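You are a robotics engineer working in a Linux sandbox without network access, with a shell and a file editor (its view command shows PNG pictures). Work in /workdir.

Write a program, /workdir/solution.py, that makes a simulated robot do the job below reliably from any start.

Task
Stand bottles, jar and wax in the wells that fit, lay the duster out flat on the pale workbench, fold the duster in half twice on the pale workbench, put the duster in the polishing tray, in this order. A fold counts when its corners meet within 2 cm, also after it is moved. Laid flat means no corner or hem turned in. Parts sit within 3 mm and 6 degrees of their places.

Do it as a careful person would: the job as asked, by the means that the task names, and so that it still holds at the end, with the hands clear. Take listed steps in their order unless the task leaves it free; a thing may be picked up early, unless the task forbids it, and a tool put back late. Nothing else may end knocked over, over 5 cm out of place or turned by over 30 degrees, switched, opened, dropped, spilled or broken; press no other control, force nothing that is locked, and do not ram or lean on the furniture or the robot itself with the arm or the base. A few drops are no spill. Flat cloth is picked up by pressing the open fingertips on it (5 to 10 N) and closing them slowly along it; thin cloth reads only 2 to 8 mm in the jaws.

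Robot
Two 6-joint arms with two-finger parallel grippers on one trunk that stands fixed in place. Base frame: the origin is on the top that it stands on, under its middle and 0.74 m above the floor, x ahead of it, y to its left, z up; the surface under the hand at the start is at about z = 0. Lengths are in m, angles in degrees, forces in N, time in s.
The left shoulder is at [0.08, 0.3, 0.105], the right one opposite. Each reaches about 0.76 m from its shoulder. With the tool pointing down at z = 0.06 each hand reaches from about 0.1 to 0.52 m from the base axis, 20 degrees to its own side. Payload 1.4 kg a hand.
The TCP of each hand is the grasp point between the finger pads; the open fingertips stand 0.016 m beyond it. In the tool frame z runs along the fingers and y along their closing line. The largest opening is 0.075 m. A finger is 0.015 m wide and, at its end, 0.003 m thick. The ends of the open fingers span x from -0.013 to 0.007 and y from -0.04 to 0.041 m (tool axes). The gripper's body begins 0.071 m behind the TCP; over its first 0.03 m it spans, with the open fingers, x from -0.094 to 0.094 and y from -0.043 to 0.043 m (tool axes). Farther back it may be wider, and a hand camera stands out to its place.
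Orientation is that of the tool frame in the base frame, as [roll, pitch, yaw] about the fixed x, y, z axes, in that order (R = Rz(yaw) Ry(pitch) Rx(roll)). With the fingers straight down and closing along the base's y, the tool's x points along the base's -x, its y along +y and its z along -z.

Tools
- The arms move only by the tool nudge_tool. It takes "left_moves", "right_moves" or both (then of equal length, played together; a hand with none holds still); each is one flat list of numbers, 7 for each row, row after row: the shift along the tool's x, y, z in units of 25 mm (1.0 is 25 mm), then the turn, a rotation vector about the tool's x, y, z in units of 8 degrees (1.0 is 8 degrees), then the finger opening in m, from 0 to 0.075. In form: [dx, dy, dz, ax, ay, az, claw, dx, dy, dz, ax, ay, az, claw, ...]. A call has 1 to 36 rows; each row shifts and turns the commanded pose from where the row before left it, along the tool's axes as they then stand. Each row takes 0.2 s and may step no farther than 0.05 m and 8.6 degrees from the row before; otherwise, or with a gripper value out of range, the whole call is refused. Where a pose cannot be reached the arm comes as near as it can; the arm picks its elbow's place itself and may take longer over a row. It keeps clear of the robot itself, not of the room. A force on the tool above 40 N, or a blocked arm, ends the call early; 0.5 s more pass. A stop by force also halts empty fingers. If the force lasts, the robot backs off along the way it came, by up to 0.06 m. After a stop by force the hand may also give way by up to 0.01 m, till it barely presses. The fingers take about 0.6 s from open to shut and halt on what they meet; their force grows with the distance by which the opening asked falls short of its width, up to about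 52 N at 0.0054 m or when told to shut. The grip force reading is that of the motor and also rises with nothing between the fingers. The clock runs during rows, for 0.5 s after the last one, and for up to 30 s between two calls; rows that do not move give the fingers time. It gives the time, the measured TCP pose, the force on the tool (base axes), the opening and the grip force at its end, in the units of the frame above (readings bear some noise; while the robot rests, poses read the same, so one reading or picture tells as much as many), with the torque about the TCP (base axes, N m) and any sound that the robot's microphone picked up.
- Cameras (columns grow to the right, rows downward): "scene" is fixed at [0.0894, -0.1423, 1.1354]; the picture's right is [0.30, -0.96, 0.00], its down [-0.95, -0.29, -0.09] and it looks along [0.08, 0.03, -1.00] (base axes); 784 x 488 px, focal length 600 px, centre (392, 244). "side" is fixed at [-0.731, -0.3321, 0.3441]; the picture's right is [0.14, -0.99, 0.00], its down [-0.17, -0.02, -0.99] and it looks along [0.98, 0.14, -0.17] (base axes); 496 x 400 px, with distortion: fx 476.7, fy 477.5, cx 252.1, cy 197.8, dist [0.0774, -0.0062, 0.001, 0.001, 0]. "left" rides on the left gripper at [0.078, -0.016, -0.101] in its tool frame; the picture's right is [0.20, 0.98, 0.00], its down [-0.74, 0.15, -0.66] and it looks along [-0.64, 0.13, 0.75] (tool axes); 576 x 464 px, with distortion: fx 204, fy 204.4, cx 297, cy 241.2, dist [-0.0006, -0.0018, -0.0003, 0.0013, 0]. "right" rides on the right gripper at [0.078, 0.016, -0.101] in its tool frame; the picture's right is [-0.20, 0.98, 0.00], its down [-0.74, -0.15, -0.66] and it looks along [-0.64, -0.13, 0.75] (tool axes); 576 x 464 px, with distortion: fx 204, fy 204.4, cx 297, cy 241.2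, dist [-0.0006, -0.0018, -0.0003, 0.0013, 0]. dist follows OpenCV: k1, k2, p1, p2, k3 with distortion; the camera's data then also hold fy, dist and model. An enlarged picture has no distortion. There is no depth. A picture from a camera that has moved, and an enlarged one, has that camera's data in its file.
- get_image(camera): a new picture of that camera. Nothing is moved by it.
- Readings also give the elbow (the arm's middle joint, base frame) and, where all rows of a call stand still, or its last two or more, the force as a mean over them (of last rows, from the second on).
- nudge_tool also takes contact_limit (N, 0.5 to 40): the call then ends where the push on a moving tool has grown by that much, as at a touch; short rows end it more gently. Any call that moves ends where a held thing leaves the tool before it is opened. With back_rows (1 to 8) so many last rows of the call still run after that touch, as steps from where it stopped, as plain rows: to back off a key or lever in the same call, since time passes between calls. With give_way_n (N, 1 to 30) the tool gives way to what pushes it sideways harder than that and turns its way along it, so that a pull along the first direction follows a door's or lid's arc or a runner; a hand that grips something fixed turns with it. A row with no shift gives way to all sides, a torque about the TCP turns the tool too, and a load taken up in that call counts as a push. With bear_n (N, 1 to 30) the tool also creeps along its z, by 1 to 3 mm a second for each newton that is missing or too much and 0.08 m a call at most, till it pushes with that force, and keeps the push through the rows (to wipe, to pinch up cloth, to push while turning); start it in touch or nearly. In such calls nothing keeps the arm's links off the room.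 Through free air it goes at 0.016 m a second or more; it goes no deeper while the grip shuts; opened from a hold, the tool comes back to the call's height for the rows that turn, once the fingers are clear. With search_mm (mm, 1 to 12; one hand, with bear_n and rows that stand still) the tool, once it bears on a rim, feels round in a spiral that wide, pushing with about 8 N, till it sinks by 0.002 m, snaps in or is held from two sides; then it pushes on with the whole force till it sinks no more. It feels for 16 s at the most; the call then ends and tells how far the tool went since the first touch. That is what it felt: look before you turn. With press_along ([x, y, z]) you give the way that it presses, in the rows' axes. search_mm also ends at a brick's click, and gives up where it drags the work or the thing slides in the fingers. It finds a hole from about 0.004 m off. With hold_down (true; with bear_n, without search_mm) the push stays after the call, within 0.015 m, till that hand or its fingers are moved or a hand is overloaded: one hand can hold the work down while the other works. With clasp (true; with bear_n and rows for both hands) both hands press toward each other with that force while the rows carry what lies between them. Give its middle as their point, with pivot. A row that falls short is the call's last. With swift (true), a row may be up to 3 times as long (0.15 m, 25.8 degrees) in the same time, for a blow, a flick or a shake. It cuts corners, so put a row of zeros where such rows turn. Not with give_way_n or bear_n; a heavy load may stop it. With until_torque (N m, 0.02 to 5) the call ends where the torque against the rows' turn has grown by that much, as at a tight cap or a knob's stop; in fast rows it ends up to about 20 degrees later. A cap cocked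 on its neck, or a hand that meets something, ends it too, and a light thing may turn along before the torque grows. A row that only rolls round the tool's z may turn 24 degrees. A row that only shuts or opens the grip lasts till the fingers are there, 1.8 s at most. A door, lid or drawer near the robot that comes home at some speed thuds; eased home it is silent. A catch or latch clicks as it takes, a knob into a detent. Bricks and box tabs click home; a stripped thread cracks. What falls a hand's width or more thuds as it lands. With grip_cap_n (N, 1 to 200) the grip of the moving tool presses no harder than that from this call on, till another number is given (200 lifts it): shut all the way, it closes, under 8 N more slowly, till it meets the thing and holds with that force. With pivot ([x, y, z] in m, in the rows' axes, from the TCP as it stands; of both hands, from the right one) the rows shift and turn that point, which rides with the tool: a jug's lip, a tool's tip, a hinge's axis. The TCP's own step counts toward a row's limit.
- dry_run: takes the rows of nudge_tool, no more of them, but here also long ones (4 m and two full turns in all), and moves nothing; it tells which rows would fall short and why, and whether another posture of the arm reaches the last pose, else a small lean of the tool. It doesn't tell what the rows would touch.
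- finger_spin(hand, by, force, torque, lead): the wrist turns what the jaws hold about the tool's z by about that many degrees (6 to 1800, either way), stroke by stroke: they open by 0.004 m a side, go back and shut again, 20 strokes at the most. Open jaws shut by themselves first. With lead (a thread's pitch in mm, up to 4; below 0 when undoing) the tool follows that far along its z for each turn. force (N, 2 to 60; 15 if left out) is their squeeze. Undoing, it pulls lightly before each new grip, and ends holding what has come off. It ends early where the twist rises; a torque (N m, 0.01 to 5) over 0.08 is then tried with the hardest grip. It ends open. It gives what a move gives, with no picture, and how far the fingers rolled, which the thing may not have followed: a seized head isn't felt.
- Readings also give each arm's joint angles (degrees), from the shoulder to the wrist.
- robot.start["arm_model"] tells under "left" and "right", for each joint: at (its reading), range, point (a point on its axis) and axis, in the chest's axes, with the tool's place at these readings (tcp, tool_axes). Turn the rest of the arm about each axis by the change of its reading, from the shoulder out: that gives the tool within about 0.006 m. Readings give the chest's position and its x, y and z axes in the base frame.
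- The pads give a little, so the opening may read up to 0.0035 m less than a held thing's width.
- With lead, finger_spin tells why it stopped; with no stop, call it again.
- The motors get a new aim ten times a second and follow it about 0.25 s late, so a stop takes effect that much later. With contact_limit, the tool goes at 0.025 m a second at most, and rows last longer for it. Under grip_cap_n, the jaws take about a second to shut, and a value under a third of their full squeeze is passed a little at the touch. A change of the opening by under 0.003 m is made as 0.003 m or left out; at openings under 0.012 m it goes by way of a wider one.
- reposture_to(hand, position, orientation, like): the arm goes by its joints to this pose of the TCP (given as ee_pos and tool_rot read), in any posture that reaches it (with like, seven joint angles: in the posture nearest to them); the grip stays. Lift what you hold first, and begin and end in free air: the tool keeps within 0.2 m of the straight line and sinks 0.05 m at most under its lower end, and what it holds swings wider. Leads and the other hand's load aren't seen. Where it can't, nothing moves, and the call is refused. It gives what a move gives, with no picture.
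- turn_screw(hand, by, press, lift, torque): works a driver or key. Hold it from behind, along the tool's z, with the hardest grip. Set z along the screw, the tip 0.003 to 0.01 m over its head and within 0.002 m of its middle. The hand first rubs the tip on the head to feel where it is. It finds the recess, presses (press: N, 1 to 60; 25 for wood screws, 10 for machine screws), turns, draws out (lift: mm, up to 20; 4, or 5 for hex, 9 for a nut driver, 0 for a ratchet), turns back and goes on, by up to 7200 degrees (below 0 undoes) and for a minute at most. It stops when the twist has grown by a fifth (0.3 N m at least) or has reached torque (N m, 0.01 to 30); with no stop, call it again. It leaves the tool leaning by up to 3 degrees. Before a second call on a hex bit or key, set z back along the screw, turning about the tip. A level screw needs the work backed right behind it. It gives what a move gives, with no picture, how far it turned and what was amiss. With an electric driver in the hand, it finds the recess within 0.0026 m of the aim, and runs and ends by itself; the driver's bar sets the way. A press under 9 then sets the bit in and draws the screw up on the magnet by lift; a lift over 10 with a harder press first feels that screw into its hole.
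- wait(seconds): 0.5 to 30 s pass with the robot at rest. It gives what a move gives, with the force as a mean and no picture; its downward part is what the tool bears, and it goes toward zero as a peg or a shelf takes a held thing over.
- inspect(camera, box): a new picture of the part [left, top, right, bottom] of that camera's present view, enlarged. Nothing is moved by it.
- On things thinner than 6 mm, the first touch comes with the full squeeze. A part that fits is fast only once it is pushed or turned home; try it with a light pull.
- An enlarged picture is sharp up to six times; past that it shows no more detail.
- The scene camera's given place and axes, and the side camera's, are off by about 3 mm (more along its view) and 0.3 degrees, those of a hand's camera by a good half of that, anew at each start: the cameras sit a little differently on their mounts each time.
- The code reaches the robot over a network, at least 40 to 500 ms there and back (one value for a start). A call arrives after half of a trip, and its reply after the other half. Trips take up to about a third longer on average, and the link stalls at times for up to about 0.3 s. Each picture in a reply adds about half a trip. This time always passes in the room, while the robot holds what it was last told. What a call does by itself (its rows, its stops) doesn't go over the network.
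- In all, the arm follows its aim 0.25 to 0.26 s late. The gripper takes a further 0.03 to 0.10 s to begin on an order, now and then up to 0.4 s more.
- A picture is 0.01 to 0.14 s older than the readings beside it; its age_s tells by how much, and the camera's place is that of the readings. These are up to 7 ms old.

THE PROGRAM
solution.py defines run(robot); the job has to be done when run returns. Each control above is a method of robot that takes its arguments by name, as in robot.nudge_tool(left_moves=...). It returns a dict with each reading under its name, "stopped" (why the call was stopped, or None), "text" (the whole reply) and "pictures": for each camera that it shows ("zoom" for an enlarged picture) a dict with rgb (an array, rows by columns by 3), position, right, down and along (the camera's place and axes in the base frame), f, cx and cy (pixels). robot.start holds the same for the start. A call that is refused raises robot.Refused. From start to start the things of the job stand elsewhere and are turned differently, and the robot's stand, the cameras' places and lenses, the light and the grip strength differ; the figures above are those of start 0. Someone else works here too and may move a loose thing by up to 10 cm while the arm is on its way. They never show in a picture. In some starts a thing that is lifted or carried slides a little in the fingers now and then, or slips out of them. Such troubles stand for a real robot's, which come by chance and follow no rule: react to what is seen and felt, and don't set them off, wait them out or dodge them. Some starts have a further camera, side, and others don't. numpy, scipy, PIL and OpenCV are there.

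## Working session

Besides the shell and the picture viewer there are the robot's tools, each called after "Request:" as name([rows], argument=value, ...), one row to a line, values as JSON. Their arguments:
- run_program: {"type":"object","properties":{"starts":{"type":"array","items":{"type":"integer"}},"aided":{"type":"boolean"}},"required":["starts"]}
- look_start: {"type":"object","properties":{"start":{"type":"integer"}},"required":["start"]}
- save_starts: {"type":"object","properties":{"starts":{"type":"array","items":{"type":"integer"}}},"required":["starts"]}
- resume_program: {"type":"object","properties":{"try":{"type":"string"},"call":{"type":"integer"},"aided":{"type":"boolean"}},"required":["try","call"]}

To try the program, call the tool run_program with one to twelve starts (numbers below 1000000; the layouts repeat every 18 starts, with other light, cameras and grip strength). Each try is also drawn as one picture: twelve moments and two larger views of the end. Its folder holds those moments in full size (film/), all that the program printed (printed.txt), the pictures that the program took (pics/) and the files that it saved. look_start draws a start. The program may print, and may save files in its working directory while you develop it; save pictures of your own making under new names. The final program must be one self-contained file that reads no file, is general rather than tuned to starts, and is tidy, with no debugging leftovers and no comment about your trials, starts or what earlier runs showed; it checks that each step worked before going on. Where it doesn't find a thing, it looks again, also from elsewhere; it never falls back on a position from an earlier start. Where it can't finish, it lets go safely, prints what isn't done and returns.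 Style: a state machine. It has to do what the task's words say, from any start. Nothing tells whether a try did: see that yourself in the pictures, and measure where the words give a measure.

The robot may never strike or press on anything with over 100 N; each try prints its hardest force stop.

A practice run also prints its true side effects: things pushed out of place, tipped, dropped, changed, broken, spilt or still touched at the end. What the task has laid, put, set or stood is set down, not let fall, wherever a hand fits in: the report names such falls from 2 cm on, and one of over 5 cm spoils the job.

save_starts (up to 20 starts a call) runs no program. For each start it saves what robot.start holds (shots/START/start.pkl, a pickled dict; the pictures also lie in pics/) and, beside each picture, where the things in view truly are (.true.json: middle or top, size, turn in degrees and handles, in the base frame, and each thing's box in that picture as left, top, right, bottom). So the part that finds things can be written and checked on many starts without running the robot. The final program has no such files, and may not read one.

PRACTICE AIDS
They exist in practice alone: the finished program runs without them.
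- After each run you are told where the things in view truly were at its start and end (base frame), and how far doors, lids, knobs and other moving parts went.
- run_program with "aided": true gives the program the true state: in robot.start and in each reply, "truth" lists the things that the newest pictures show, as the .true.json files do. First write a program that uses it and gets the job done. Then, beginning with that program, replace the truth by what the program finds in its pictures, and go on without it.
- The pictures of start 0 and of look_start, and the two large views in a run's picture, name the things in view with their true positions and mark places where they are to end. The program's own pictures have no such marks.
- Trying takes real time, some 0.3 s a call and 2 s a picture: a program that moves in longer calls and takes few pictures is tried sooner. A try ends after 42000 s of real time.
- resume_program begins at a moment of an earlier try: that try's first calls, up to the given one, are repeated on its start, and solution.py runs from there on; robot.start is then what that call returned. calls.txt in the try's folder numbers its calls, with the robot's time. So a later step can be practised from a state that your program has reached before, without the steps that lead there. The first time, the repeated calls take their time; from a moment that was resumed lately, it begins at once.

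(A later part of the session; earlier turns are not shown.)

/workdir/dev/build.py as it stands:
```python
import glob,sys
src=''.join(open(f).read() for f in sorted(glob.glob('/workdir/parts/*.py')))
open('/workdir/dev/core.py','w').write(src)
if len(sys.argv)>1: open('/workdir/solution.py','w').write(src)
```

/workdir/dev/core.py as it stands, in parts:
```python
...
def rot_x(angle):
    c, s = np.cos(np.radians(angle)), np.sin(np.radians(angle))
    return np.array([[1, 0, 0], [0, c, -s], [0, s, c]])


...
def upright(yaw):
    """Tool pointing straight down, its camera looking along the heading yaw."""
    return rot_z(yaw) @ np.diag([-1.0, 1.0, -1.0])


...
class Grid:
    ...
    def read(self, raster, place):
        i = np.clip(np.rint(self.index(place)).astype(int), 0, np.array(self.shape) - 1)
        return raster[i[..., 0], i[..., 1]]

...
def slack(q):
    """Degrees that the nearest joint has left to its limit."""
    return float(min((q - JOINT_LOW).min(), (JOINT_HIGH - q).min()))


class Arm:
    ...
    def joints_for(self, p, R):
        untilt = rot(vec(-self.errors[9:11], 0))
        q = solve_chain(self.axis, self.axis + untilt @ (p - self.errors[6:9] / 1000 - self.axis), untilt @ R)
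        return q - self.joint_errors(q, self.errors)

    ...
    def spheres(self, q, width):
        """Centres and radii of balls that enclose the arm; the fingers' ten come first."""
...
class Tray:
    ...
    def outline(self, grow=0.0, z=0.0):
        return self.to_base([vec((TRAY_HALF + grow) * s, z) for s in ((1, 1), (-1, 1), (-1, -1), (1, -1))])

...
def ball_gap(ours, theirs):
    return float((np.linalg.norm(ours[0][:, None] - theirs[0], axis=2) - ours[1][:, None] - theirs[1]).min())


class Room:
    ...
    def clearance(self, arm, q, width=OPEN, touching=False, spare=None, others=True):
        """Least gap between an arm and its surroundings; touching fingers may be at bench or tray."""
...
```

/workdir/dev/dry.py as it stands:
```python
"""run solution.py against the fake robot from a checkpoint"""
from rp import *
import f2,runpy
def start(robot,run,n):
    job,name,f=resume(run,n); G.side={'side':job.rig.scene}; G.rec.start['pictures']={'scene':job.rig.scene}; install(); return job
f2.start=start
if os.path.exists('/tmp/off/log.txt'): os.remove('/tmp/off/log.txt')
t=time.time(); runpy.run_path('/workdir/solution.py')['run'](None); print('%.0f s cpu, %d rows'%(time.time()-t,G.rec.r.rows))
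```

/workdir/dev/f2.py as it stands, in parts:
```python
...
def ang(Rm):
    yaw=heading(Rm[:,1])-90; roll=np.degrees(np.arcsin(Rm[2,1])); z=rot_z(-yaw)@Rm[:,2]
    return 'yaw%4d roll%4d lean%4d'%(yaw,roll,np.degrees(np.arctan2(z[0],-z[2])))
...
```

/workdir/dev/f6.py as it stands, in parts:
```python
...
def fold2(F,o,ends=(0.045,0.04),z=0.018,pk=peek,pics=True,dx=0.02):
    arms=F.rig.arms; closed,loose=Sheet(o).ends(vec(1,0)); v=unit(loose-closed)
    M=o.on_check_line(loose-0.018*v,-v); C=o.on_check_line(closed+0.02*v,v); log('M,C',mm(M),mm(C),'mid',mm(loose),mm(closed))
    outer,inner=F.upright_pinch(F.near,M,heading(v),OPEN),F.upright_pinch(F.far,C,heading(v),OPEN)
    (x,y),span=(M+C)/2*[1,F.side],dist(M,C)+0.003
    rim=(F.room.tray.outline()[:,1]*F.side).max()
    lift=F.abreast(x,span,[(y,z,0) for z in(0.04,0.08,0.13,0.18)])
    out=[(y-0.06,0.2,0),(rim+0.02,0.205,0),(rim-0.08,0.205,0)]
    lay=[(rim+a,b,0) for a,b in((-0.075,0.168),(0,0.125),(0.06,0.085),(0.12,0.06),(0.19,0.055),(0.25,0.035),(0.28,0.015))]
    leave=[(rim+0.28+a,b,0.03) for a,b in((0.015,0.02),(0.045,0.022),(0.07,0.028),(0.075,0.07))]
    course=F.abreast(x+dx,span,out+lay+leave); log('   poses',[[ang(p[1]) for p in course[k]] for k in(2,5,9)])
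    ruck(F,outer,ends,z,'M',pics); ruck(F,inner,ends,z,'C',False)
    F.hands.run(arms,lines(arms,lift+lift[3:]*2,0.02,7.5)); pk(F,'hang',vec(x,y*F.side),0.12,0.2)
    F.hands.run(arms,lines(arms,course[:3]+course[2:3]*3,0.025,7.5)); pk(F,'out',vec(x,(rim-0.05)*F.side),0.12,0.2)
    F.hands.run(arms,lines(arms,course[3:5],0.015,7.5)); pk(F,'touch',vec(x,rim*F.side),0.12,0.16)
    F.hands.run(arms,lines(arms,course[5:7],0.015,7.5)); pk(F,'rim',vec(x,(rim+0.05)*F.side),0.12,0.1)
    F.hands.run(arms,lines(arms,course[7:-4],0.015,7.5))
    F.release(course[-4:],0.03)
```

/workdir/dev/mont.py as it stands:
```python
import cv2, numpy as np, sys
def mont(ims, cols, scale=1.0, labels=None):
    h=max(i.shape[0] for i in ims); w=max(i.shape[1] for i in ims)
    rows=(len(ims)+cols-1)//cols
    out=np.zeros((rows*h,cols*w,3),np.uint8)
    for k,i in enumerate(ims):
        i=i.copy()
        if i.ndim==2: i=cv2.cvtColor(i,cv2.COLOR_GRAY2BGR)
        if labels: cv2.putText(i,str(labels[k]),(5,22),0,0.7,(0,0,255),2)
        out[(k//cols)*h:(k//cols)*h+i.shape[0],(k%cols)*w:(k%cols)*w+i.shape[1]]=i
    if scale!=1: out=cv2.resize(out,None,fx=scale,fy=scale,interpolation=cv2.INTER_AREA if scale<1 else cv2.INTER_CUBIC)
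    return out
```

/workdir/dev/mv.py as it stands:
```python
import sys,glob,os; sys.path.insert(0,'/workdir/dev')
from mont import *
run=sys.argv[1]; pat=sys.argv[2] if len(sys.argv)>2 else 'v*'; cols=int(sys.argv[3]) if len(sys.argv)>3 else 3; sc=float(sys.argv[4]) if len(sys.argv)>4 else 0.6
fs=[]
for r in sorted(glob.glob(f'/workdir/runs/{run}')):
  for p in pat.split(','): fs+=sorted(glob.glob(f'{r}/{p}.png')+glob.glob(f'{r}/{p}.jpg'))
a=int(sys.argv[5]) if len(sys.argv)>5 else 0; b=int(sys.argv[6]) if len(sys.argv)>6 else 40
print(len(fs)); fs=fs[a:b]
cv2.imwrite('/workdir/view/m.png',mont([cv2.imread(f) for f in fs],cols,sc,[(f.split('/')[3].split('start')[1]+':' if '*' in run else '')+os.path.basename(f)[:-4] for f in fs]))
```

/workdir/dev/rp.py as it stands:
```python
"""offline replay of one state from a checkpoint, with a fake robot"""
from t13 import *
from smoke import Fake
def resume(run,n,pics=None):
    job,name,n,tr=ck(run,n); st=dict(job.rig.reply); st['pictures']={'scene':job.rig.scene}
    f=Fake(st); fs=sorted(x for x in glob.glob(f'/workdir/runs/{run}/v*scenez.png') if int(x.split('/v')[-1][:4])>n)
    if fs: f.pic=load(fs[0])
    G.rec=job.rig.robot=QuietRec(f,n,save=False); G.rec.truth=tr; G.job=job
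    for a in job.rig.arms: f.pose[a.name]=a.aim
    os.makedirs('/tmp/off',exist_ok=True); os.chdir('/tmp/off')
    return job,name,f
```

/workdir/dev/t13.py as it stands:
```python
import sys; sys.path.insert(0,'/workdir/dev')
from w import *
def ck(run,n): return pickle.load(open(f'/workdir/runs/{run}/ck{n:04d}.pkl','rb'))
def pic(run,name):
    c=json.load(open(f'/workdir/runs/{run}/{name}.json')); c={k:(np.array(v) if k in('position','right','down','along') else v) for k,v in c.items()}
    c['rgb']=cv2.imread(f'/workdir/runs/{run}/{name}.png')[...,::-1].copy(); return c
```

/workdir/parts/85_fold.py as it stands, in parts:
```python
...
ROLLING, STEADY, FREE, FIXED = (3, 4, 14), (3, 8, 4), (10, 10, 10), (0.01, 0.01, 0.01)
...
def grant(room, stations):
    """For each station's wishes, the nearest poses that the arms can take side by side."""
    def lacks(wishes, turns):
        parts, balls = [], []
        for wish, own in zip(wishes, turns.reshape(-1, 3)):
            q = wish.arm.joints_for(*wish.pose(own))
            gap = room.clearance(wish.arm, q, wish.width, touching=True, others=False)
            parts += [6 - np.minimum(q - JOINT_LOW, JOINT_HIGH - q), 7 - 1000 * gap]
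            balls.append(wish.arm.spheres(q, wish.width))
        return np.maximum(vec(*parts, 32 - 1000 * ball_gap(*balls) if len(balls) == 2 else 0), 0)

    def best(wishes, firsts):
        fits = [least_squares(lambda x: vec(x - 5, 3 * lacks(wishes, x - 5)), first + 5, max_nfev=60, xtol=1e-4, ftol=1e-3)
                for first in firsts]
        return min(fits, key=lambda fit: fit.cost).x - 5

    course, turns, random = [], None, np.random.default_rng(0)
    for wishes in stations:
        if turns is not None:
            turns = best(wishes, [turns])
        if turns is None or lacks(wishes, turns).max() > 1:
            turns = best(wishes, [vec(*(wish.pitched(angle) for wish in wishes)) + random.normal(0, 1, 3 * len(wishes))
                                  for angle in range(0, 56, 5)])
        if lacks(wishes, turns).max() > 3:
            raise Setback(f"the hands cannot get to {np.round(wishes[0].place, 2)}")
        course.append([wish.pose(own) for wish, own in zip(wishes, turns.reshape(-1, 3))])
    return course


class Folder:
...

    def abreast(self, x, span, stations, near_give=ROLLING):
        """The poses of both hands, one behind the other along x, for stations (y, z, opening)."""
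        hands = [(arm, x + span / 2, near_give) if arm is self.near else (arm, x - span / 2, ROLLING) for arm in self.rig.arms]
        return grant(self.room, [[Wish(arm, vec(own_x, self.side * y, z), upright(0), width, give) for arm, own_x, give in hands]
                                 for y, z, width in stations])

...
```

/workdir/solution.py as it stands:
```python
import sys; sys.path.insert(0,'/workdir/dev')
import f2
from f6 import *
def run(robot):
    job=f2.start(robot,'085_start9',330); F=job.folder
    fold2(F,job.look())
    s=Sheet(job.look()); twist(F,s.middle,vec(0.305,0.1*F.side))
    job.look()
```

```bash
cd /workdir; cat > /tmp/t1.py <<'E'
from rp import *
from f2 import ang
job,name,f=resume('085_start9',330); F=job.folder; room=job.room
print(F.room.tray.outline().min(0),F.room.tray.outline().max(0))
for y,z in((-0.255,0.205),(-0.225,0.205),(-0.22,0.168),(-0.175,0.125),(-0.1,0.085),(0,0.055),(0.1,0.015)):
    print('y',y,'z',z)
    for arm,x in((F.near,0.383),(F.far,0.243)):
        ok=[]
        for roll in range(-90,91,10):
            R=upright(0)@rot_x(roll); q=arm.joints_for(vec(x,y,z)-R@FINGERTIP,R)
            if slack(q)>4 and room.clearance(arm,q,0,touching=True,others=False)>0.006: ok.append((roll,q))
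        print('  ',arm.name,[r for r,q in ok])
        if arm is F.near: A=ok
        else: B=ok
    print('   gaps',[(a,b,int(1000*ball_gap(F.near.spheres(qa,0),F.far.spheres(qb,0)))) for a,qa in A[::2] for b,qb in B[::2]])
print(ang(upright(0)@rot_x(30)))
E
dev/py /tmp/t1.py
```

```text
[ 0.123 -0.414  0.   ] [ 0.444 -0.173  0.   ]
y -0.255 z 0.205
   left [70, 80, 90]
   right []
   gaps []
y -0.225 z 0.205
   left [60, 70, 80, 90]
   right []
   gaps []
y -0.22 z 0.168
   left [60, 70, 80, 90]
   right []
   gaps []
y -0.175 z 0.125
   left [40, 50, 60, 70, 80, 90]
   right [-70, -60, -50, -40, -30, -20, -10]
   gaps [(40, -70, 69), (40, -50, 67), (40, -30, 51), (40, -10, 18), (60, -70, 71), (60, -50, 69), (60, -30, 67), (60, -10, 51), (80, -70, 73), (80, -50, 71), (80, -30, 69), (80, -10, 67)]
y -0.1 z 0.085
   left [20, 30, 40, 50, 60, 70, 80, 90]
   right [-70, -60, -50, -40, -30, -20, -10, 0]
   gaps [(20, -70, 67), (20, -50, 51), (20, -30, 18), (20, -10, -11), (40, -70, 69), (40, -50, 67), (40, -30, 51), (40, -10, 18), (60, -70, 71), (60, -50, 69), (60, -30, 67), (60, -10, 51), (80, -70, 73), (80, -50, 71), (80, -30, 69), (80, -10, 67)]
y 0 z 0.055
   left [10, 20, 30, 40, 50, 60, 70, 80]
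   right [-70, -60, -50, -40, -30, -20, -10, 0]
   gaps [(10, -70, 62), (10, -50, 35), (10, -30, 2), (10, -10, -21), (30, -70, 68), (30, -50, 62), (30, -30, 35), (30, -10, 2), (50, -70, 70), (50, -50, 68), (50, -30, 62), (50, -10, 35), (70, -70, 72), (70, -50, 70), (70, -30, 68), (70, -10, 62)]
y 0.1 z 0.015
   left [-10, 0, 10, 20, 30, 40, 50, 60]
   right [-60, -50, -40, -30, -20, -10, 0]
   gaps [(-10, -60, 18), (-10, -40, -11), (-10, -20, -36), (-10, 0, -21), (10, -60, 51), (10, -40, 18), (10, -20, -11), (10, 0, -36), (30, -60, 67), (30, -40, 51), (30, -20, 18), (30, 0, -11), (50, -60, 69), (50, -40, 67), (50, -20, 51), (50, 0, 18)]
yaw   0 roll -29 lean   0
```

```bash
cd /workdir; python3 - <<'E'
import re
s=open('parts/85_fold.py').read()
s=s.replace("for angle in range(0, 56, 5)])","for angle in range(0, 81, 8)])")
open('parts/85_fold.py','w').write(s)
s=open('dev/f6.py').read()
s=s.replace("(rim-0.08,0.205,0)]","(rim-0.055,0.2,0)]").replace("(rim+0.02,0.205,0)","(rim+0.02,0.2,0)").replace("(-0.075,0.168)","(-0.055,0.17)")
s=s.replace("course=F.abreast(x+dx,span,out+lay+leave);","course=F.abreast(x+dx,span,out+lay+leave,(1.01,1.01,20));").replace("for k in(2,5,9)","for k in range(0,14,2)")
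open('dev/f6.py','w').write(s)
E
python3 dev/build.py; dev/py dev/dry.py; cat /tmp/off/log.txt | cut -c1-700
```

```text
9 s cpu, 455 rows
333 see [[374,205,1],[373,-152,1],[374,-155,4],[374,199,6]] 0.51 top 0.006 share 0.50 [353,176,356,176] stray 5 whole 1 [357, 360, 7, 4, 351, 354]
333 M,C [361,24] [223,25] mid [379,26] [204,25]
333    poses [['yaw   0 roll -34 lean   0', 'yaw   0 roll  23 lean   0'], ['yaw   0 roll -56 lean   0', 'yaw   5 roll  18 lean  24'], ['yaw   0 roll -43 lean   0', 'yaw   1 roll  14 lean  11'], ['yaw   0 roll -40 lean   0', 'yaw   0 roll  17 lean   0'], ['yaw   0 roll -38 lean   0', 'yaw   0 roll  18 lean   0'], ['yaw   0 roll -38 lean   0', 'yaw   0 roll  18 lean   0'], ['yaw   0 roll -38 lean   0', 'yaw   0 roll  18 lean   0']]
343     Mstroked w 0.04 z 23 len [357,354] d [0,6] [-1,3]
346       M w 0.0019
347     Mshut w 0.0019 z 23 len [357,354] d [0,6] [-1,3]
360       C w 0.0019
362   hang [0.0019, 0.0019] ['[363,24,180]', '[222,24,180]'] [[374,205,1],[373,-152,1],[374,-155,4],[374,199,6]] [357, 360, 7, 4, 351, 354]
364   out [0.0019, 0.0019] ['[383,-228,200]', '[242,-228,200]'] [[374,205,1],[373,-152,1],[374,-155,4],[374,199,6]] [357, 360, 7, 4, 351, 354]
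366   touch [0.0019, 0.0019] ['[383,-173,125]', '[242,-173,125]'] [[374,205,1],[373,-152,1],[374,-155,4],[374,199,6]] [357, 360, 7, 4, 351, 354]
368   rim [0.0019, 0.0019] ['[383,-53,60]', '[242,-53,60]'] [[374,205,1],[373,-152,1],[374,-155,4],[374,199,6]] [357, 360, 7, 4, 351, 354]
370   laid [0.0019, 0.0019] ['[382,107,15]', '[242,107,15]'] [[374,205,1],[373,-152,1],[374,-155,4],[374,199,6]] [357, 360, 7, 4, 351, 354]
372   released [np.float64(0.03), np.float64(0.03)] ['[382,182,70]', '[242,182,70]'] [[374,205,1],[373,-152,1],[374,-155,4],[374,199,6]] [357, 360, 7, 4, 351, 354]
375 see [[374,205,1],[373,-152,1],[374,-155,4],[374,199,6]] 0.51 top 0.006 share 0.50 [353,176,356,176] stray 4 whole 1 [357, 360, 7, 4, 351, 354]
375 twist left 1 -134
382 see [[374,205,1],[373,-152,1],[374,-155,4],[374,199,6]] 0.51 top 0.006 share 0.50 [353,176,356,176] stray 5 whole 1 [357, 360, 7, 4, 351, 354]
```

```bash
cd /workdir; python3 - <<'E'
s=open('parts/85_fold.py').read()
s=s.replace("def abreast(self, x, span, stations, near_give=ROLLING):","def abreast(self, x, span, stations, near_give=ROLLING, far_give=ROLLING):").replace("(arm, x - span / 2, ROLLING) for","(arm, x - span / 2, far_give) for")
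open('parts/85_fold.py','w').write(s)
s=open('dev/f6.py').read()
s=s.replace("(1.01,1.01,20));","(1.01,1.01,20),STEADY);")
open('dev/f6.py','w').write(s)
E
python3 dev/build.py; dev/py dev/dry.py; grep poses /tmp/off/log.txt | cut -c1-700
```

```text
9 s cpu, 466 rows
333    poses [['yaw   0 roll -39 lean  -2', 'yaw   0 roll   2 lean  35'], ['yaw   0 roll -56 lean   0', 'yaw   2 roll   3 lean  27'], ['yaw   0 roll -52 lean   0', 'yaw   1 roll   2 lean  19'], ['yaw   0 roll -55 lean   0', 'yaw   0 roll   2 lean   0'], ['yaw   0 roll -55 lean   0', 'yaw   0 roll   2 lean   0'], ['yaw   0 roll -55 lean   0', 'yaw   0 roll   2 lean   0'], ['yaw   0 roll -51 lean   0', 'yaw   0 roll   6 lean   7']]
```

Request:
resume_program(try="085_start9", call=330, aided=true)

```text
start 9: the program ran to its end; ended at 757 s after 59 calls; force stops 0; side effects: none; picture: runs/102_start9/film.png
truly, at the start (base frame, m): polishing tray middle [0.243, -0.012, 0.014], turned 29.0 degrees; shellac bottle middle [0.284, 0.028, 0.054], turned 29.0 degrees; oil bottle middle [0.244, -0.119, 0.046], turned 29.0 degrees; pumice jar middle [0.323, -0.065, 0.034], turned 29.0 degrees; wax stick middle [0.201, -0.029, 0.044], turned 29.0 degrees; duster middle [0.294, 0.571, 0.017], its own corners [[0.241, 0.458, 0.001], [0.215, 0.587, 0.001], [0.411, 0.645, 0.001], [0.406, 0.59, 0.001]], 27% lying open; pale workbench top [0.16, 0.345, 0.0], turned -90.0 degrees; polishing tray top [0.26, -0.043, 0.006], turned 29.0 degrees
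truly, at the end (base frame, m): polishing tray middle [0.279, -0.295, 0.014], turned 90.0 degrees; shellac bottle middle [0.162, -0.38, 0.054], turned 61.0 degrees; oil bottle middle [0.162, -0.325, 0.046], turned 78.0 degrees; pumice jar middle [0.162, -0.265, 0.034], turned 86.0 degrees; wax stick middle [0.162, -0.205, 0.044], turned 97.0 degrees; duster middle [0.301, 0.095, 0.005], its own corners [[0.296, 0.219, 0.002], [0.251, 0.202, 0.001], [0.232, 0.192, 0.001], [0.305, 0.204, 0.001]], 27% lying open; pale workbench top [0.16, 0.345, 0.0], turned -90.0 degrees; polishing tray top [0.315, -0.295, 0.006], turned 90.0 degrees
```

```bash
cd /workdir; cut -c1-260 runs/102_start9/log.txt; ls runs/102_start9; python3 dev/mv.py 102_start9 'v*side*,o*' 4 0.8
```

```text
333 see [[374,205,1],[373,-152,1],[374,-155,4],[374,199,6]] 0.51 top 0.006 share 0.50 [176,356,176,355] stray 4 whole 1 [357, 360, 7, 4, 351, 354]
333 M,C [361,23] [224,25] mid [379,26] [204,26]
333    poses [['yaw   0 roll -38 lean  -1', 'yaw   3 roll  13 lean  23'], ['yaw   0 roll -56 lean   0', 'yaw   2 roll   3 lean  27'], ['yaw   0 roll -52 lean   0', 'yaw   1 roll   2 lean  19'], ['yaw   0 roll -55 lean   0', 'yaw   0 roll   2 lean   0'], ['yaw 
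344     Mstroked w 0.0403 z 16 len [277,272] d [1,7] [-2,2]
347       M w 0.0035
348     Mshut w 0.0035 z 17 len [253,247] d [1,7] [-6,1]
365       C w 0.0029
367   hang [0.0032, 0.0029] ['[360,25,184]', '[223,22,173]'] [[338,26,14],[376,20,50],[389,7,56],[328,39,22]] [52, 68, 18, 19, 58, 76]
369   out [0.0032, 0.0029] ['[379,-225,205]', '[245,-227,196]'] [[358,-213,38],[375,-230,74],[397,-255,84],[347,-202,45]] [43, 73, 17, 34, 49, 82]
371   touch [0.0032, 0.0029] ['[380,-171,127]', '[243,-172,122]'] [[353,-190,7],[378,-218,7],[396,-233,12],[335,-182,7]] [37, 61, 19, 23, 56, 79]
373   rim [0.0032, 0.0029] ['[380,-51,61]', '[243,-56,56]'] [[349,-174,20],[396,-162,1],[404,-159,5],[336,-168,1]] [52, 58, 23, 9, 60, 68]
375   laid [0.0032, 0.0029] ['[382,108,19]', '[244,103,13]'] [[336,-54,1],[388,-32,1],[396,-28,2],[324,-39,1]] [56, 65, 19, 9, 64, 72]
377   released [0.0301, 0.0298] ['[381,183,70]', '[244,181,64]'] [[333,-51,2],[373,-22,1],[380,-19,4],[321,-37,1]] [49, 56, 18, 8, 54, 61]
380 see [[333,-51,2],[373,-22,1],[380,-19,4],[321,-37,1]] 0.27 top 0.029 share 0.25 [195,196,174,155] stray 34 whole 1 [49, 56, 18, 8, 54, 61]
380 twist left 1 -131
389 see [[296,219,2],[251,202,1],[232,192,1],[305,204,1]] 0.27 top 0.03 share 0.26 [169,148,209,203] stray 35 whole 1 [48, 69, 17, 21, 54, 73]
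calls.txt
film
film.png
log.txt
o0333.png
o0380.png
o0389.png
pics
printed.txt
solution.py
v0333_scenez.json
v0333_scenez.png
v0344_sidez.json
v0344_sidez.png
v0348_sidez.json
v0348_sidez.png
v0367_sidez.json
v0367_sidez.png
v0369_sidez.json
v0369_sidez.png
v0371_sidez.json
v0371_sidez.png
v0373_sidez.json
v0373_sidez.png
v0375_sidez.json
v0375_sidez.png
v0377_sidez.json
v0377_sidez.png
v0380_scenez.json
v0380_scenez.png
v0389_scenez.json
v0389_scenez.png
11
```

View /workdir/view/m.png

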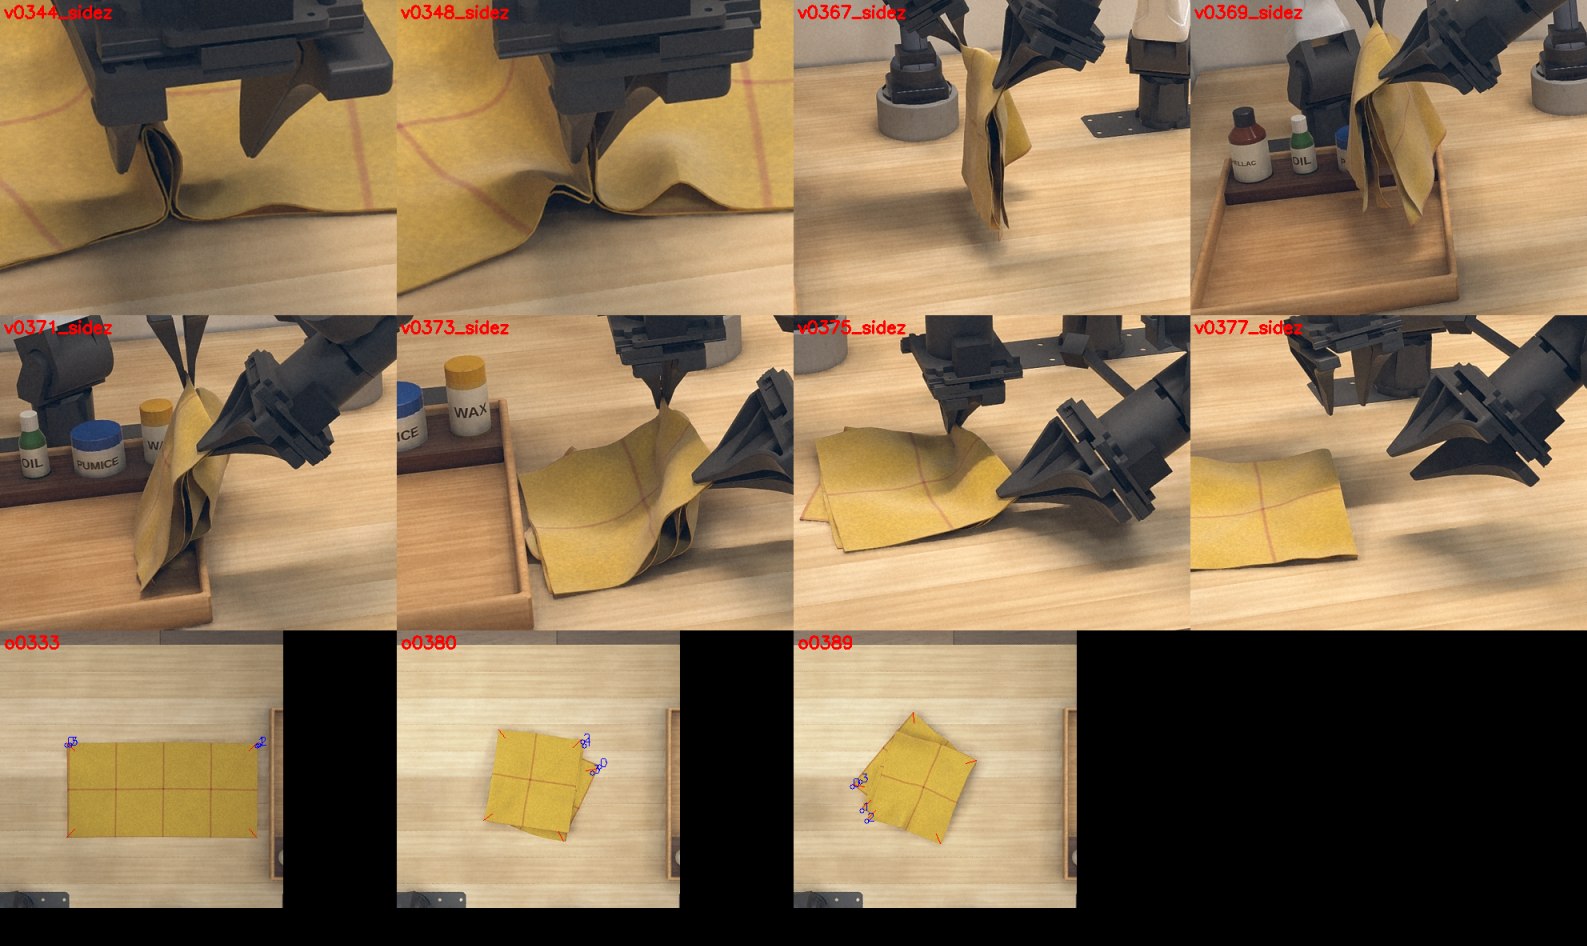

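```bash
cd /workdir; for r in 077 078 095 096 098; do echo == $r; ls -d runs/${r}_*; cut -c1-200 runs/${r}_start9/log.txt | head -40; done; cat runs/095_start9/solution.py; cat runs/098_start9/solution.py; ls dev
```

```text
== 077
runs/077_start9
== 078
runs/078_start9
== 095
runs/095_start9
333 see [[374,205,1],[373,-152,1],[374,-155,4],[374,199,6]] 0.51 top 0.006 share 0.50 [176,356,176,353] stray 5 whole 1 [357, 360, 7, 4, 351, 354]
343 a y0.01 [379,10] 0.0016
355 b y0.06 [379,60] 0.0022
367 c y0.11 [379,110] 0.0029
380 d y0.16 [378,160] 0.0022
385 see [[364,150,1],[384,-138,1],[385,-141,3],[356,181,1]] 0.47 top 0.03 share 0.45 [358,182,332,154] stray 21 whole 1 [288, 291, 32, 3, 320, 323]
395 c y0.02 [382,20] 0.0022
409 d y0.07 [378,70] 0.0029
421 a y0.12 [355,120] 0.0022
434 b y0.165 [363,165] 0.0019
439 see [[380,152,1],[384,-133,1],[385,-131,5],[365,155,6]] 0.45 top 0.025 share 0.43 [355,185,333,136] stray 19 whole 1 [285, 283, 16, 4, 288, 286]
== 096
runs/096_start9
333 see [[374,205,1],[373,-152,1],[374,-155,4],[374,199,6]] 0.51 top 0.006 share 0.50 [176,356,176,354] stray 4 whole 1 [357, 360, 7, 4, 351, 354]
333 M,C [379,23] [204,25] mid [379,26] [204,25]
333     [24,40,0] ['yaw -89 roll   1 lean   4', 'yaw  89 roll -16 lean  11']
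333     [24,80,0] ['yaw -89 roll  11 lean   4', 'yaw  83 roll -25 lean  12']
333     [24,130,0] ['yaw -88 roll  25 lean   5', 'yaw  89 roll -44 lean   2']
333     [24,190,0] ['yaw -88 roll  16 lean  10', 'yaw  88 roll -40 lean  17']
333     [100,190,0] ['yaw -86 roll  11 lean  12', 'yaw  76 roll -37 lean  34']
333     [180,190,0] ['yaw -88 roll  10 lean  16', 'yaw  70 roll -32 lean  47']
333     [265,188,0] ['yaw -87 roll  14 lean  11', 'yaw  75 roll -13 lean  57']
333     [260,172,0] ['yaw -87 roll  14 lean  11', 'yaw  76 roll -13 lean  56']
333     [170,140,0] ['yaw -88 roll   7 lean   8', 'yaw  79 roll -16 lean  44']
333     [110,95,0] ['yaw -89 roll   3 lean   6', 'yaw  82 roll -16 lean  35']
333     [60,45,0] ['yaw -89 roll   1 lean   4', 'yaw  85 roll -14 lean  23']
333     [25,12,0] ['yaw -89 roll   0 lean   3', 'yaw  88 roll -10 lean  15']
345 C [204,25] 0.0016 [[371,205,1],[372,-153,1],[373,-155,4],[371,199,5]]
345    aside yaw-269 roll -43 lean   8
358 M [379,23] 0.0016 [[372,202,1],[374,-142,1],[379,-138,2],[375,182,5]]
360   hang [0.0016, 0.0016] ['[350,24,181]', '[231,24,192]'] [[213,85,1],[230,-33,1],[367,-22,34],[343,57,22]] [119, 190, 134, 141, 145, 83]
362   out [0.0016, 0.0016] ['[350,264,178]', '[234,263,192]'] [[204,267,1],[256,214,1],[373,226,28],[325,310,22]] [74, 175, 130, 120, 120, 96]
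364   touch [0.0016, 0.0016] ['[350,170,131]', '[233,171,143]'] [[203,291,1],[241,191,1],[372,185,1],[336,255,1]] [106, 199, 137, 131, 114, 78]
366   laid [0.0016, 0.0016] ['[348,25,4]', '[234,27,16]'] [[234,241,1],[210,133,1],[360,167,1],[348,190,1]] [110, 146, 124, 153, 149, 25]
367   laid [0.0016, 0.0016] ['[348,25,4]', '[234,27,16]'] [[234,241,1],[210,133,1],[360,167,1],[348,190,2]] [110, 146, 124, 153, 149, 25]
369   released [0.0294, 0.0301] ['[349,-21,59]', '[231,-20,71]'] [[234,241,1],[210,133,1],[360,167,1],[348,190,2]] [110, 146, 124, 153, 149, 25]
370   released [0.0294, 0.0301] ['[349,-21,59]', '[231,-20,71]'] [[234,241,1],[210,133,1],[360,167,1],[348,190,2]] [110, 146, 124, 153, 149, 25]
373 see [[234,241,1],[210,133,1],[360,167,1],[348,190,2]] 0.3 top 0.037 share 0.28 [164,167,266,237] stray 85 whole 1 [110, 146, 124, 153, 149, 25]
== 098
runs/098_start9
333 see [[374,205,1],[373,-152,1],[374,-155,4],[374,199,6]] 0.51 top 0.006 share 0.50 [176,356,176,354] stray 5 whole 1 [357, 360, 7, 4, 351, 354]
333 M,C [379,41] [204,43] mid [379,26] [204,25]
343 M [379,41] 0.0019 [[383,199,1],[389,-131,1],[392,-130,3],[388,179,6]]
343    aside yaw -99 roll -23 lean  39
357 C [204,43] 0.0019 [[372,203,1],[376,-134,1],[385,-121,4],[377,180,6]]
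359   hang [0.0019, 0.0019] ['[348,42,190]', '[234,43,181]'] [[230,119,1],[259,-44,1],[379,16,56],[350,81,62]] [165, 189, 139, 145, 166, 71]
361   out [0.0019, 0.0019] ['[348,266,187]', '[235,264,180]'] [[225,314,1],[266,180,1],[401,247,59],[334,296,60]] [140, 197, 125, 161, 146, 83]
363   touch [0.0019, 0.0019] ['[346,171,140]', '[234,172,132]'] [[210,273,1],[260,162,1],[398,161,10],[335,214,15]] [121, 219, 138, 138, 92, 82]
365   laid [0.0019, 0.0019] ['[348,24,15]', '[237,26,7]'] [[230,198,1],[248,95,0],[386,129,1],[321,156,1]] [104, 170, 100, 142, 95, 70]
366   laid [0.0019, 0.0019] ['[348,24,15]', '[237,26,7]'] [[230,198,1],[248,95,0],[386,129,1],[321,156,1]] [104, 170, 100, 142, 95, 70]
368   released [0.0234, 0.0259] ['[347,25,70]', '[234,26,62]'] [[232,200,1],[248,95,0],[386,129,1],[324,155,1]] [106, 169, 102, 142, 96, 67]
369   released [0.0234, 0.0259] ['[347,25,70]', '[234,26,62]'] [[232,200,1],[248,95,0],[386,129,1],[324,155,1]] [106, 169, 102, 142, 96, 67]
373 see [[232,200,1],[248,95,0],[386,129,1],[324,155,1]] 0.29 top 0.046 share 0.27 [270,142,184,173] stray 46 whole 1 [106, 169, 102, 142, 96, 67]
import sys; sys.path.insert(0,'/workdir/dev')
import f2
from f3 import *
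def run(robot):
    job=f2.start(robot,'085_start9',330); F=job.folder; arm=F.near
    fam={'a':(0.022,[(0.031,-0.002),(0.013,-0.002)],8),
         'b':(0.024,[(0.033,-0.002),(0.021,-0.002),(0.013,0.003)],8),
         'c':(0.032,[(0.041,-0.002),(0.028,-0.002),(0.013,0.004)],8),
         'd':(0.046,[(0.055,-0.002),(0.013,-0.002)],8)}
    for names,ys in(('abcd',(0.01,0.06,0.11,0.16)),('cdab',(0.02,0.07,0.12,0.165))):
        o=job.look()
        for n,y in zip(names,ys):
            place=o.edge_from(vec(0.38,y),vec(-1,0)); d,prof,f=fam[n]
            P=edge_grip(F,arm,place,vec(-1,0),d,prof,f,f'{n} y{y}'); drop(arm,P,0.03)
    job.look()
import sys; sys.path.insert(0,'/workdir/dev')
import f2
from f3 import *
def run(robot):
    job=f2.start(robot,'085_start9',330); F=job.folder
    o=job.look(); c=[(0.041,-0.002),(0.028,-0.002),(0.013,0.004)]
    fold2(F,o,c,[(0.041,-0.002),(0.028,-0.002),(0.013,0.001)],0.032,0.032,0.018)
    job.look()
__pycache__
arm1.py
arm2.py
ba.py
build.py
cal1.pkl
cal1.py
cal2.pkl
cal3.pkl
cam.py
core.py
dry.py
ed.py
ex.py
exp.py
f2.py
f3.py
f4.py
f5.py
f6.py
h.py
kin.py
lays.py
lg.py
lib.py
mont.py
mv.py
off.py
pick.py
py
rp.py
sl.py
smoke.py
sp.py
sq.py
t1.py
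t10.py
t11.py
t12.py
t13.py
t14.py
t2.py
t20.py
t21.py
t22.py
t23.py
t24.py
t25.py
t26.py
t27.py
t28.py
t29.py
t3.py
t30.py
t31.py
t4.py
t5.py
t6.py
t7.py
t8.py
t9.py
tray.py
variant
w.pycut: runs/077_start9/log.txt: No such file or directory
cut: runs/078_start9/log.txt: No such file or directory
```

```bash
cd /workdir; cat parts/10_base.py | sed -n 1,140p; cat parts/40_room.py | sed -n 1,200p
```

```text
"""Stand four containers in their wells, spread and fold a duster, and put it in the tray."""
import contextlib
import functools
import itertools

import cv2
import numpy as np
from scipy import ndimage
from scipy.optimize import least_squares

# ------------------------------------------------------------------ geometry

UP = np.array([0.0, 0.0, 1.0])


class Setback(Exception):
    """A step did not work out; the state machine decides what follows."""


def vec(*parts):
    return np.hstack(parts).astype(float)


def unit(v):
    v = np.asarray(v, float)
    return v / (np.linalg.norm(v) + 1e-12)


def dist(a, b):
    return float(np.linalg.norm(np.asarray(a, float) - b))


def wrap(angle, period=360.0):
    return (angle + period / 2) % period - period / 2


def heading(v):
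    return float(np.degrees(np.arctan2(v[1], v[0])))


def toward(angle):
    return np.array([np.cos(np.radians(angle)), np.sin(np.radians(angle))])


def rot_x(angle):
    c, s = np.cos(np.radians(angle)), np.sin(np.radians(angle))
    return np.array([[1, 0, 0], [0, c, -s], [0, s, c]])


def rot_y(angle):
    c, s = np.cos(np.radians(angle)), np.sin(np.radians(angle))
    return np.array([[c, 0, s], [0, 1, 0], [-s, 0, c]])


def rot_z(angle):
    c, s = np.cos(np.radians(angle)), np.sin(np.radians(angle))
    return np.array([[c, -s, 0], [s, c, 0], [0, 0, 1]])


def rot(vector):
    """Rotation matrix of a rotation vector in degrees."""
    return cv2.Rodrigues(np.radians(np.asarray(vector, float)))[0]


def rotvec(R):
    """Rotation vector of a rotation matrix, in degrees."""
    axis = np.array([R[2, 1] - R[1, 2], R[0, 2] - R[2, 0], R[1, 0] - R[0, 1]]) / 2
    sine = np.linalg.norm(axis)
    return axis * np.degrees(np.arctan2(sine, (np.trace(R) - 1) / 2)) / max(sine, 1e-12)


def upright(yaw):
    """Tool pointing straight down, its camera looking along the heading yaw."""
    return rot_z(yaw) @ np.diag([-1.0, 1.0, -1.0])


def leaning(yaw, lean, lean_heading):
    """As upright, with the fingertips swung out by lean toward lean_heading."""
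    return rot_z(lean_heading) @ rot_y(-lean) @ upright(yaw - lean_heading)


def attitude(yaw, lean):
    """Tool axes for a yaw and a lean about the closing line, which keeps the two fingertips level."""
    return leaning(yaw, lean, yaw)


def patch(low, high, count=7):
    """Points spread over a rectangle of the bench."""
    return np.array([vec(x, y, 0) for x in np.linspace(low[0], high[0], count) for y in np.linspace(low[1], high[1], count)])


# ------------------------------------------------------------------- cameras

def project(cam, points):
    d = np.asarray(points, float) - cam["position"]
    z = np.maximum(d @ cam["along"], 1e-4)
    x, y = d @ cam["right"] / z, d @ cam["down"] / z
    if cam.get("dist") is not None:
        k1, k2, p1, p2, k3 = cam["dist"]
        xs, ys = np.clip(x, -2, 2), np.clip(y, -2, 2)
        r2 = xs * xs + ys * ys
        gain = 1 + r2 * (k1 + r2 * (k2 + r2 * k3))
        x, y = (x * gain + 2 * p1 * xs * ys + p2 * (r2 + 2 * xs * xs),
                y * gain + p1 * (r2 + 2 * ys * ys) + 2 * p2 * xs * ys)
    return np.stack([cam["f"] * x + cam["cx"], cam.get("fy", cam["f"]) * y + cam["cy"]], -1)


def in_picture(cam, pixels, border=0):
    rows, cols = cam["rgb"].shape[:2]
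    return ((pixels > border) & (pixels < [cols - border, rows - border])).all(-1)


def sample(image, pixels):
    """Image values at pixel places given in an array of any shape."""
    shape = pixels.shape[:-1]
    flat = (pixels.reshape(-1, 2) - 0.5).astype(np.float32)
    count = len(flat)
    flat = np.vstack([flat, np.zeros((1000 - count % 1000, 2), np.float32)]).reshape(-1, 1000, 2)
    values = cv2.remap(image, flat[..., 0], flat[..., 1], cv2.INTER_LINEAR, borderMode=cv2.BORDER_REPLICATE)
    return values.reshape(-1, *image.shape[2:])[:count].reshape(*shape, *image.shape[2:])


def carried(cam, R, shift):
    """The camera after the rigid motion x -> R x + shift."""
    return dict(cam, position=R @ cam["position"] + shift,
                right=R @ cam["right"], down=R @ cam["down"], along=R @ cam["along"])


def nudged(cam, change, pivot):
    """The camera shifted (mm) and turned (degrees) about a pivot."""
    R = rot(change[3:])
    return carried(cam, R, pivot - R @ pivot + change[:3] / 1000)


class Grid:
    """A top-down raster of part of the bench; rows run along x, columns along y."""

    def __init__(self, low, high, cell):
        self.low, self.cell = np.array(low, float), cell
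        self.shape = tuple(np.ceil((np.array(high) - low) / cell).astype(int))
# ------------------------------------------------------------------- the room

RAISED = [(-35, 75, 60), (-10, 70, 70), (-25, 105, 70), (-10, 35, 65), (20, 45, 70), (-25, 55, 65)]
BACK_LIMIT, FRONT_LIMIT, SIDE_LIMIT, CLUTTER_TOP, OVERHEAD = -0.17, 0.72, 0.43, 0.28, 0.9


def yellower_than_wood(rgb, bench):
    """How much yellower each cell is than the wood among the bench's cells: cloth is more so, grey things are less."""
    yellow, wood = tints(rgb, 0.7)[2], 0.3
    for window in (0.2, 0.1):
        wood = np.median(np.append(yellow[bench & (abs(yellow - wood) < window)], wood))
    return yellow - wood


def prism_gap(level_gap, z, top):
    return np.hypot(level_gap, np.maximum(z - top, 0))


def ball_gap(ours, theirs):
    return float((np.linalg.norm(ours[0][:, None] - theirs[0], axis=2) - ours[1][:, None] - theirs[1]).min())


class Room:
    """What the arms must keep clear of, and the ways round it."""

    def __init__(self, rig, tray):
        self.rig, self.tray = rig, tray
        self.grid = Grid([-0.25, -1.0], [0.8, 1.0], 0.005)
        self.bare, self.overseen = np.zeros((2, *self.grid.shape), bool)
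        self.clutter_gap = np.ones(self.grid.shape)
        self.front, self.open_side = FRONT_LIMIT, 0

    def survey(self, cam):
        """Note what a picture shows of the bench: its bare parts, its front edge and the clutter at its sides."""
        rgb, seen = self.grid.picture(cam)
        x, y = np.moveaxis(self.grid.places(), -1, 0)
        seen &= np.hypot(x - cam["position"][0], y - cam["position"][1]) < 2.2 * cam["position"][2]
        bench = seen & (self.bare if self.bare.any() else x < 0.45)
        if bench.sum() < 1000:
            return
        bare = ndimage.binary_opening(seen & (yellower_than_wood(rgb, bench) > -0.085), iterations=2)
        overhead = cam["position"][2] > OVERHEAD
        self.overseen |= seen & overhead
        self.bare |= bare & (overhead | ~self.overseen | (abs(y) > SIDE_LIMIT))
        shares = self.bare[:, abs(y[0]) < SIDE_LIMIT].mean(1)
        self.front = float(x[(x[:, 0] > 0.4) & (shares < 0.3) | (x[:, 0] > FRONT_LIMIT), 0][0]) - 0.012
        clutter = ~self.bare & (abs(y) > SIDE_LIMIT + 0.07) & (x < self.front - 0.03)
        self.clutter_gap = ndimage.distance_transform_edt(~ndimage.binary_opening(clutter)) * self.grid.cell

    def clearance(self, arm, q, width=OPEN, touching=False, spare=None, others=True):
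        """Least gap between an arm and its surroundings; touching fingers may be at bench or tray."""
        centres, radii = arm.spheres(q, width)
        x, y, z = centres.T
        low = np.minimum(z, prism_gap(self.tray.gap(centres), z, RIM_TOP))
        low[:4] += touching
        gaps = [low, x - BACK_LIMIT, FRONT_LIMIT - x, np.hypot(x, y) - 0.045,
                prism_gap(self.grid.read(self.clutter_gap, centres), z, CLUTTER_TOP)]
        gaps += [SIDE_LIMIT - side * y for side in (1, -1) if side != self.open_side]
        gaps += [prism_gap(np.maximum(np.hypot(x - t.foot[0], y - t.foot[1]) - t.radius, 0), z, t.foot[2] + t.height)
                 for t in self.tray.containers if t.foot is not None and t is not spare]
        for other in self.rig.arms:
            mount = prism_gap(np.maximum(np.hypot(x - other.axis[0], y - other.axis[1]) - 0.05, 0), z, 0.14)
            plate = np.linalg.norm(np.maximum(abs(centres[:, :2] - other.axis[:2]) - [0.04, 0.1], 0), axis=1)
            gaps += [np.minimum(mount, prism_gap(plate, z, 0.02)) + (np.arange(len(z)) > 19)]
            if others and other is not arm:
                theirs, sizes = other.resting_spheres()
                gaps.append((np.linalg.norm(centres[:, None] - theirs, axis=2) - sizes).min(1) - 0.02)
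        wrist_ahead = (chain(arm.axis, q)[2][3] - arm.axis)[:2] @ toward(q[0])
        return float(min((np.min(gaps, 0) - radii).min(), wrist_ahead - 0.005))

    def route(self, arm, goal, margin):
        """A joint path to the goal that keeps its distance, by way of raised postures if need be."""
        if not arm.fell_short:
            arm.aim = arm.motor_pose()
        start = arm.motor_joints(arm.aim)
        margin = min(margin, *(self.clearance(arm, q, arm.width) - 0.004 for q in (start, goal)))
        leaving, arriving = ([vec(q[0], *posture, 0, q[5]) for posture in RAISED] for q in (start, goal))
        ahead = [vec(bearing, *posture, 0, 0) for bearing in (-20 * arm.side, 0) for posture in RAISED]
        ways = [[]] + [[q] for q in leaving + arriving + ahead] + [[a, b] for a in leaving for b in arriving]
        ways += [[a, b, c] for a, c in zip(leaving, arriving) for b in ahead]
        ways += [[arm.joints_for(*arm.raised(0.06)), *way] for way in ways[:25]]
        legs = {}

        def leg(a, b):
            key = a.tobytes() + b.tobytes()
            if key not in legs:
                path = arm.sweep(a, b)
                legs[key] = path if all(self.clearance(arm, q, arm.width) >= margin for q in path) else None
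            return legs[key]

        for stops in sorted(([start, *way, goal] for way in ways), key=lambda s: abs(np.diff(s, axis=0))[:, :5].sum()):
            if all(leg(a, b) for a, b in zip(stops, stops[1:])):
                return [q for a, b in zip(stops, stops[1:]) for q in leg(a, b)]
        return None

    def travel(self, arm, goal, width=None):
        self.make_way(arm, [goal])
        path = self.route(arm, goal, 0.02 if arm.calibrated else 0.04)
        if path is None:
            raise Setback(f"no free way for the {arm.name} arm")
        if arm.play(path, width):
            raise Setback(f"the {arm.name} arm met something on its way")

    def make_way(self, arm, path, gap=0.05):
        """Send the other arm off if it stands near a path of this one."""
        other = self.rig.other(arm)
        taken = [np.concatenate(part) for part in zip(*(arm.spheres(q, OPEN) for q in path))]
        if ball_gap(taken, other.resting_spheres()) < gap and not other.holding:
            self.stand_aside(other, lambda q: max(gap + 0.03 - ball_gap(taken, other.spheres(q, OPEN)), 0))

    def hidden(self, arm, q, points):
        """Which points the arm hides from the scene camera."""
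        centres, radii = arm.spheres(q, arm.width)
        eye = self.rig.scene["position"]
        rays = (points - eye) / np.linalg.norm(points - eye, axis=1, keepdims=True)
        return (np.linalg.norm(np.cross(rays[:, None], centres - eye), axis=2) < radii + 0.02).any(1)

    def clear_view(self, points):
        """Take the arms out of the scene camera's view of the points; one that is hemmed in waits for the other."""
        waiting = sorted(self.rig.arms, key=lambda arm: arm.tip()[2])
        for arm in waiting:
            if self.hidden(arm, arm.motor_joints(arm.aim), points).any() or arm.tip()[2] < 0.15:
                if not self.stand_aside(arm, lambda q: self.hidden(arm, q, points).mean()) and len(waiting) == 2:
                    self.make_way(arm, [arm.motor_joints()], 0.1)
                    waiting.append(arm)

    def stand_aside(self, arm, cost):
        """Raise an arm to the posture of least cost that it can get to; tells whether there was one."""
        now = arm.motor_joints(arm.aim)
        spots = [vec(arm.side * bearing, *posture, 0, 0) for bearing in range(-50, 111, 10) for posture in RAISED]
        spots = [q for q in spots if self.clearance(arm, q) > 0.03 and arm.side * arm.true_pose(q)[0][1] > 0.12]
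        for q in sorted(spots, key=lambda q: cost(q) + abs(q - now).sum() / 20000)[:15]:
            path = self.route(arm, q, 0.02 if arm.calibrated else 0.04)
            if abs(q - now).max() < 1 or (path and not arm.play(path)):
                return True
        return False

    def arm_mask(self, cam):
        """Where the arms show in a picture of the scene camera."""
        mask = np.zeros(cam["rgb"].shape[:2], np.uint8)
        for arm in self.rig.arms:
            centres, radii = arm.resting_spheres()
            sizes = cam["f"] * (radii + 0.012) / ((centres - cam["position"]) @ cam["along"])
            for pixel, size in zip(project(cam, centres), sizes):
                cv2.circle(mask, tuple(int(v) for v in pixel), int(size), 1, -1)
        return mask


# ---------------------------------------------------------------- calibration

def hand_camera_at(arm, q):
    """The hand camera as it would stand at joint angles q."""
    p, R = arm.true_pose(q)
    return carried(arm.camera, R, p)


def hand_picture(rig, arm):
    arm.hold()
    return arm.true_camera(rig.picture(arm.name), arm.motor_joints())


def in_hand_view(cam, points):
    """Which points show in a hand picture beside and above the fingers."""
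    pixels = project(cam, points)
    size = np.array(cam["rgb"].shape[1::-1])
    u, v = (pixels / size).T
    return in_picture(cam, pixels, 10) & ((v < 0.46) | ((abs(u - 0.5) > 0.27) & (v < 0.62)))


def look_at(room, arm, points):
    """A picture of the points by a hand camera, from where it sees most of them and steeply."""
    random, views = np.random.default_rng(0), []
    for q in random.uniform([-110, -40, 30, 0, -70, -100], [110, 50, 120, 78, 70, 100], (3000, 6)):
        cam = hand_camera_at(arm, q)
        steepness = unit(cam["position"] - points.mean(0))[2]
        views.append((in_hand_view(cam, points).mean() + 0.5 * steepness, q))
    for _, q in sorted(views, key=lambda view: -view[0]):
        if arm.true_pose(q)[0][2] > 0.15 and room.clearance(arm, q, others=False) > 0.04:
            room.make_way(arm, [q])
            if room.route(arm, q, 0.02):
                room.travel(arm, q, OPEN)
                cam = hand_picture(room.rig, arm)
                room.survey(cam)
                return cam
    raise Setback(f"the {arm.name} hand has nowhere to look from")


def tray_views(room, arm, count):
    """Postures, as unlike each other as can be, from which the hand camera sees the tray well."""
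    tray, random = room.tray, np.random.default_rng(0)
    wells = np.array([tray.well(thing) for thing in tray.containers])
    views = []
    for _ in range(6000):
        p = vec(random.uniform(0.1, 0.55), arm.side * random.uniform(-0.12, 0.38), random.uniform(0.11, 0.22))
        bearing = arm.bearing(p)
        R = leaning(bearing + random.uniform(-110, 110), random.uniform(0, 40), bearing + random.uniform(-50, 50))
        q = arm.joints_for(p, R)
        if slack(q) < 4:
            continue
        cam = hand_camera_at(arm, q)
```

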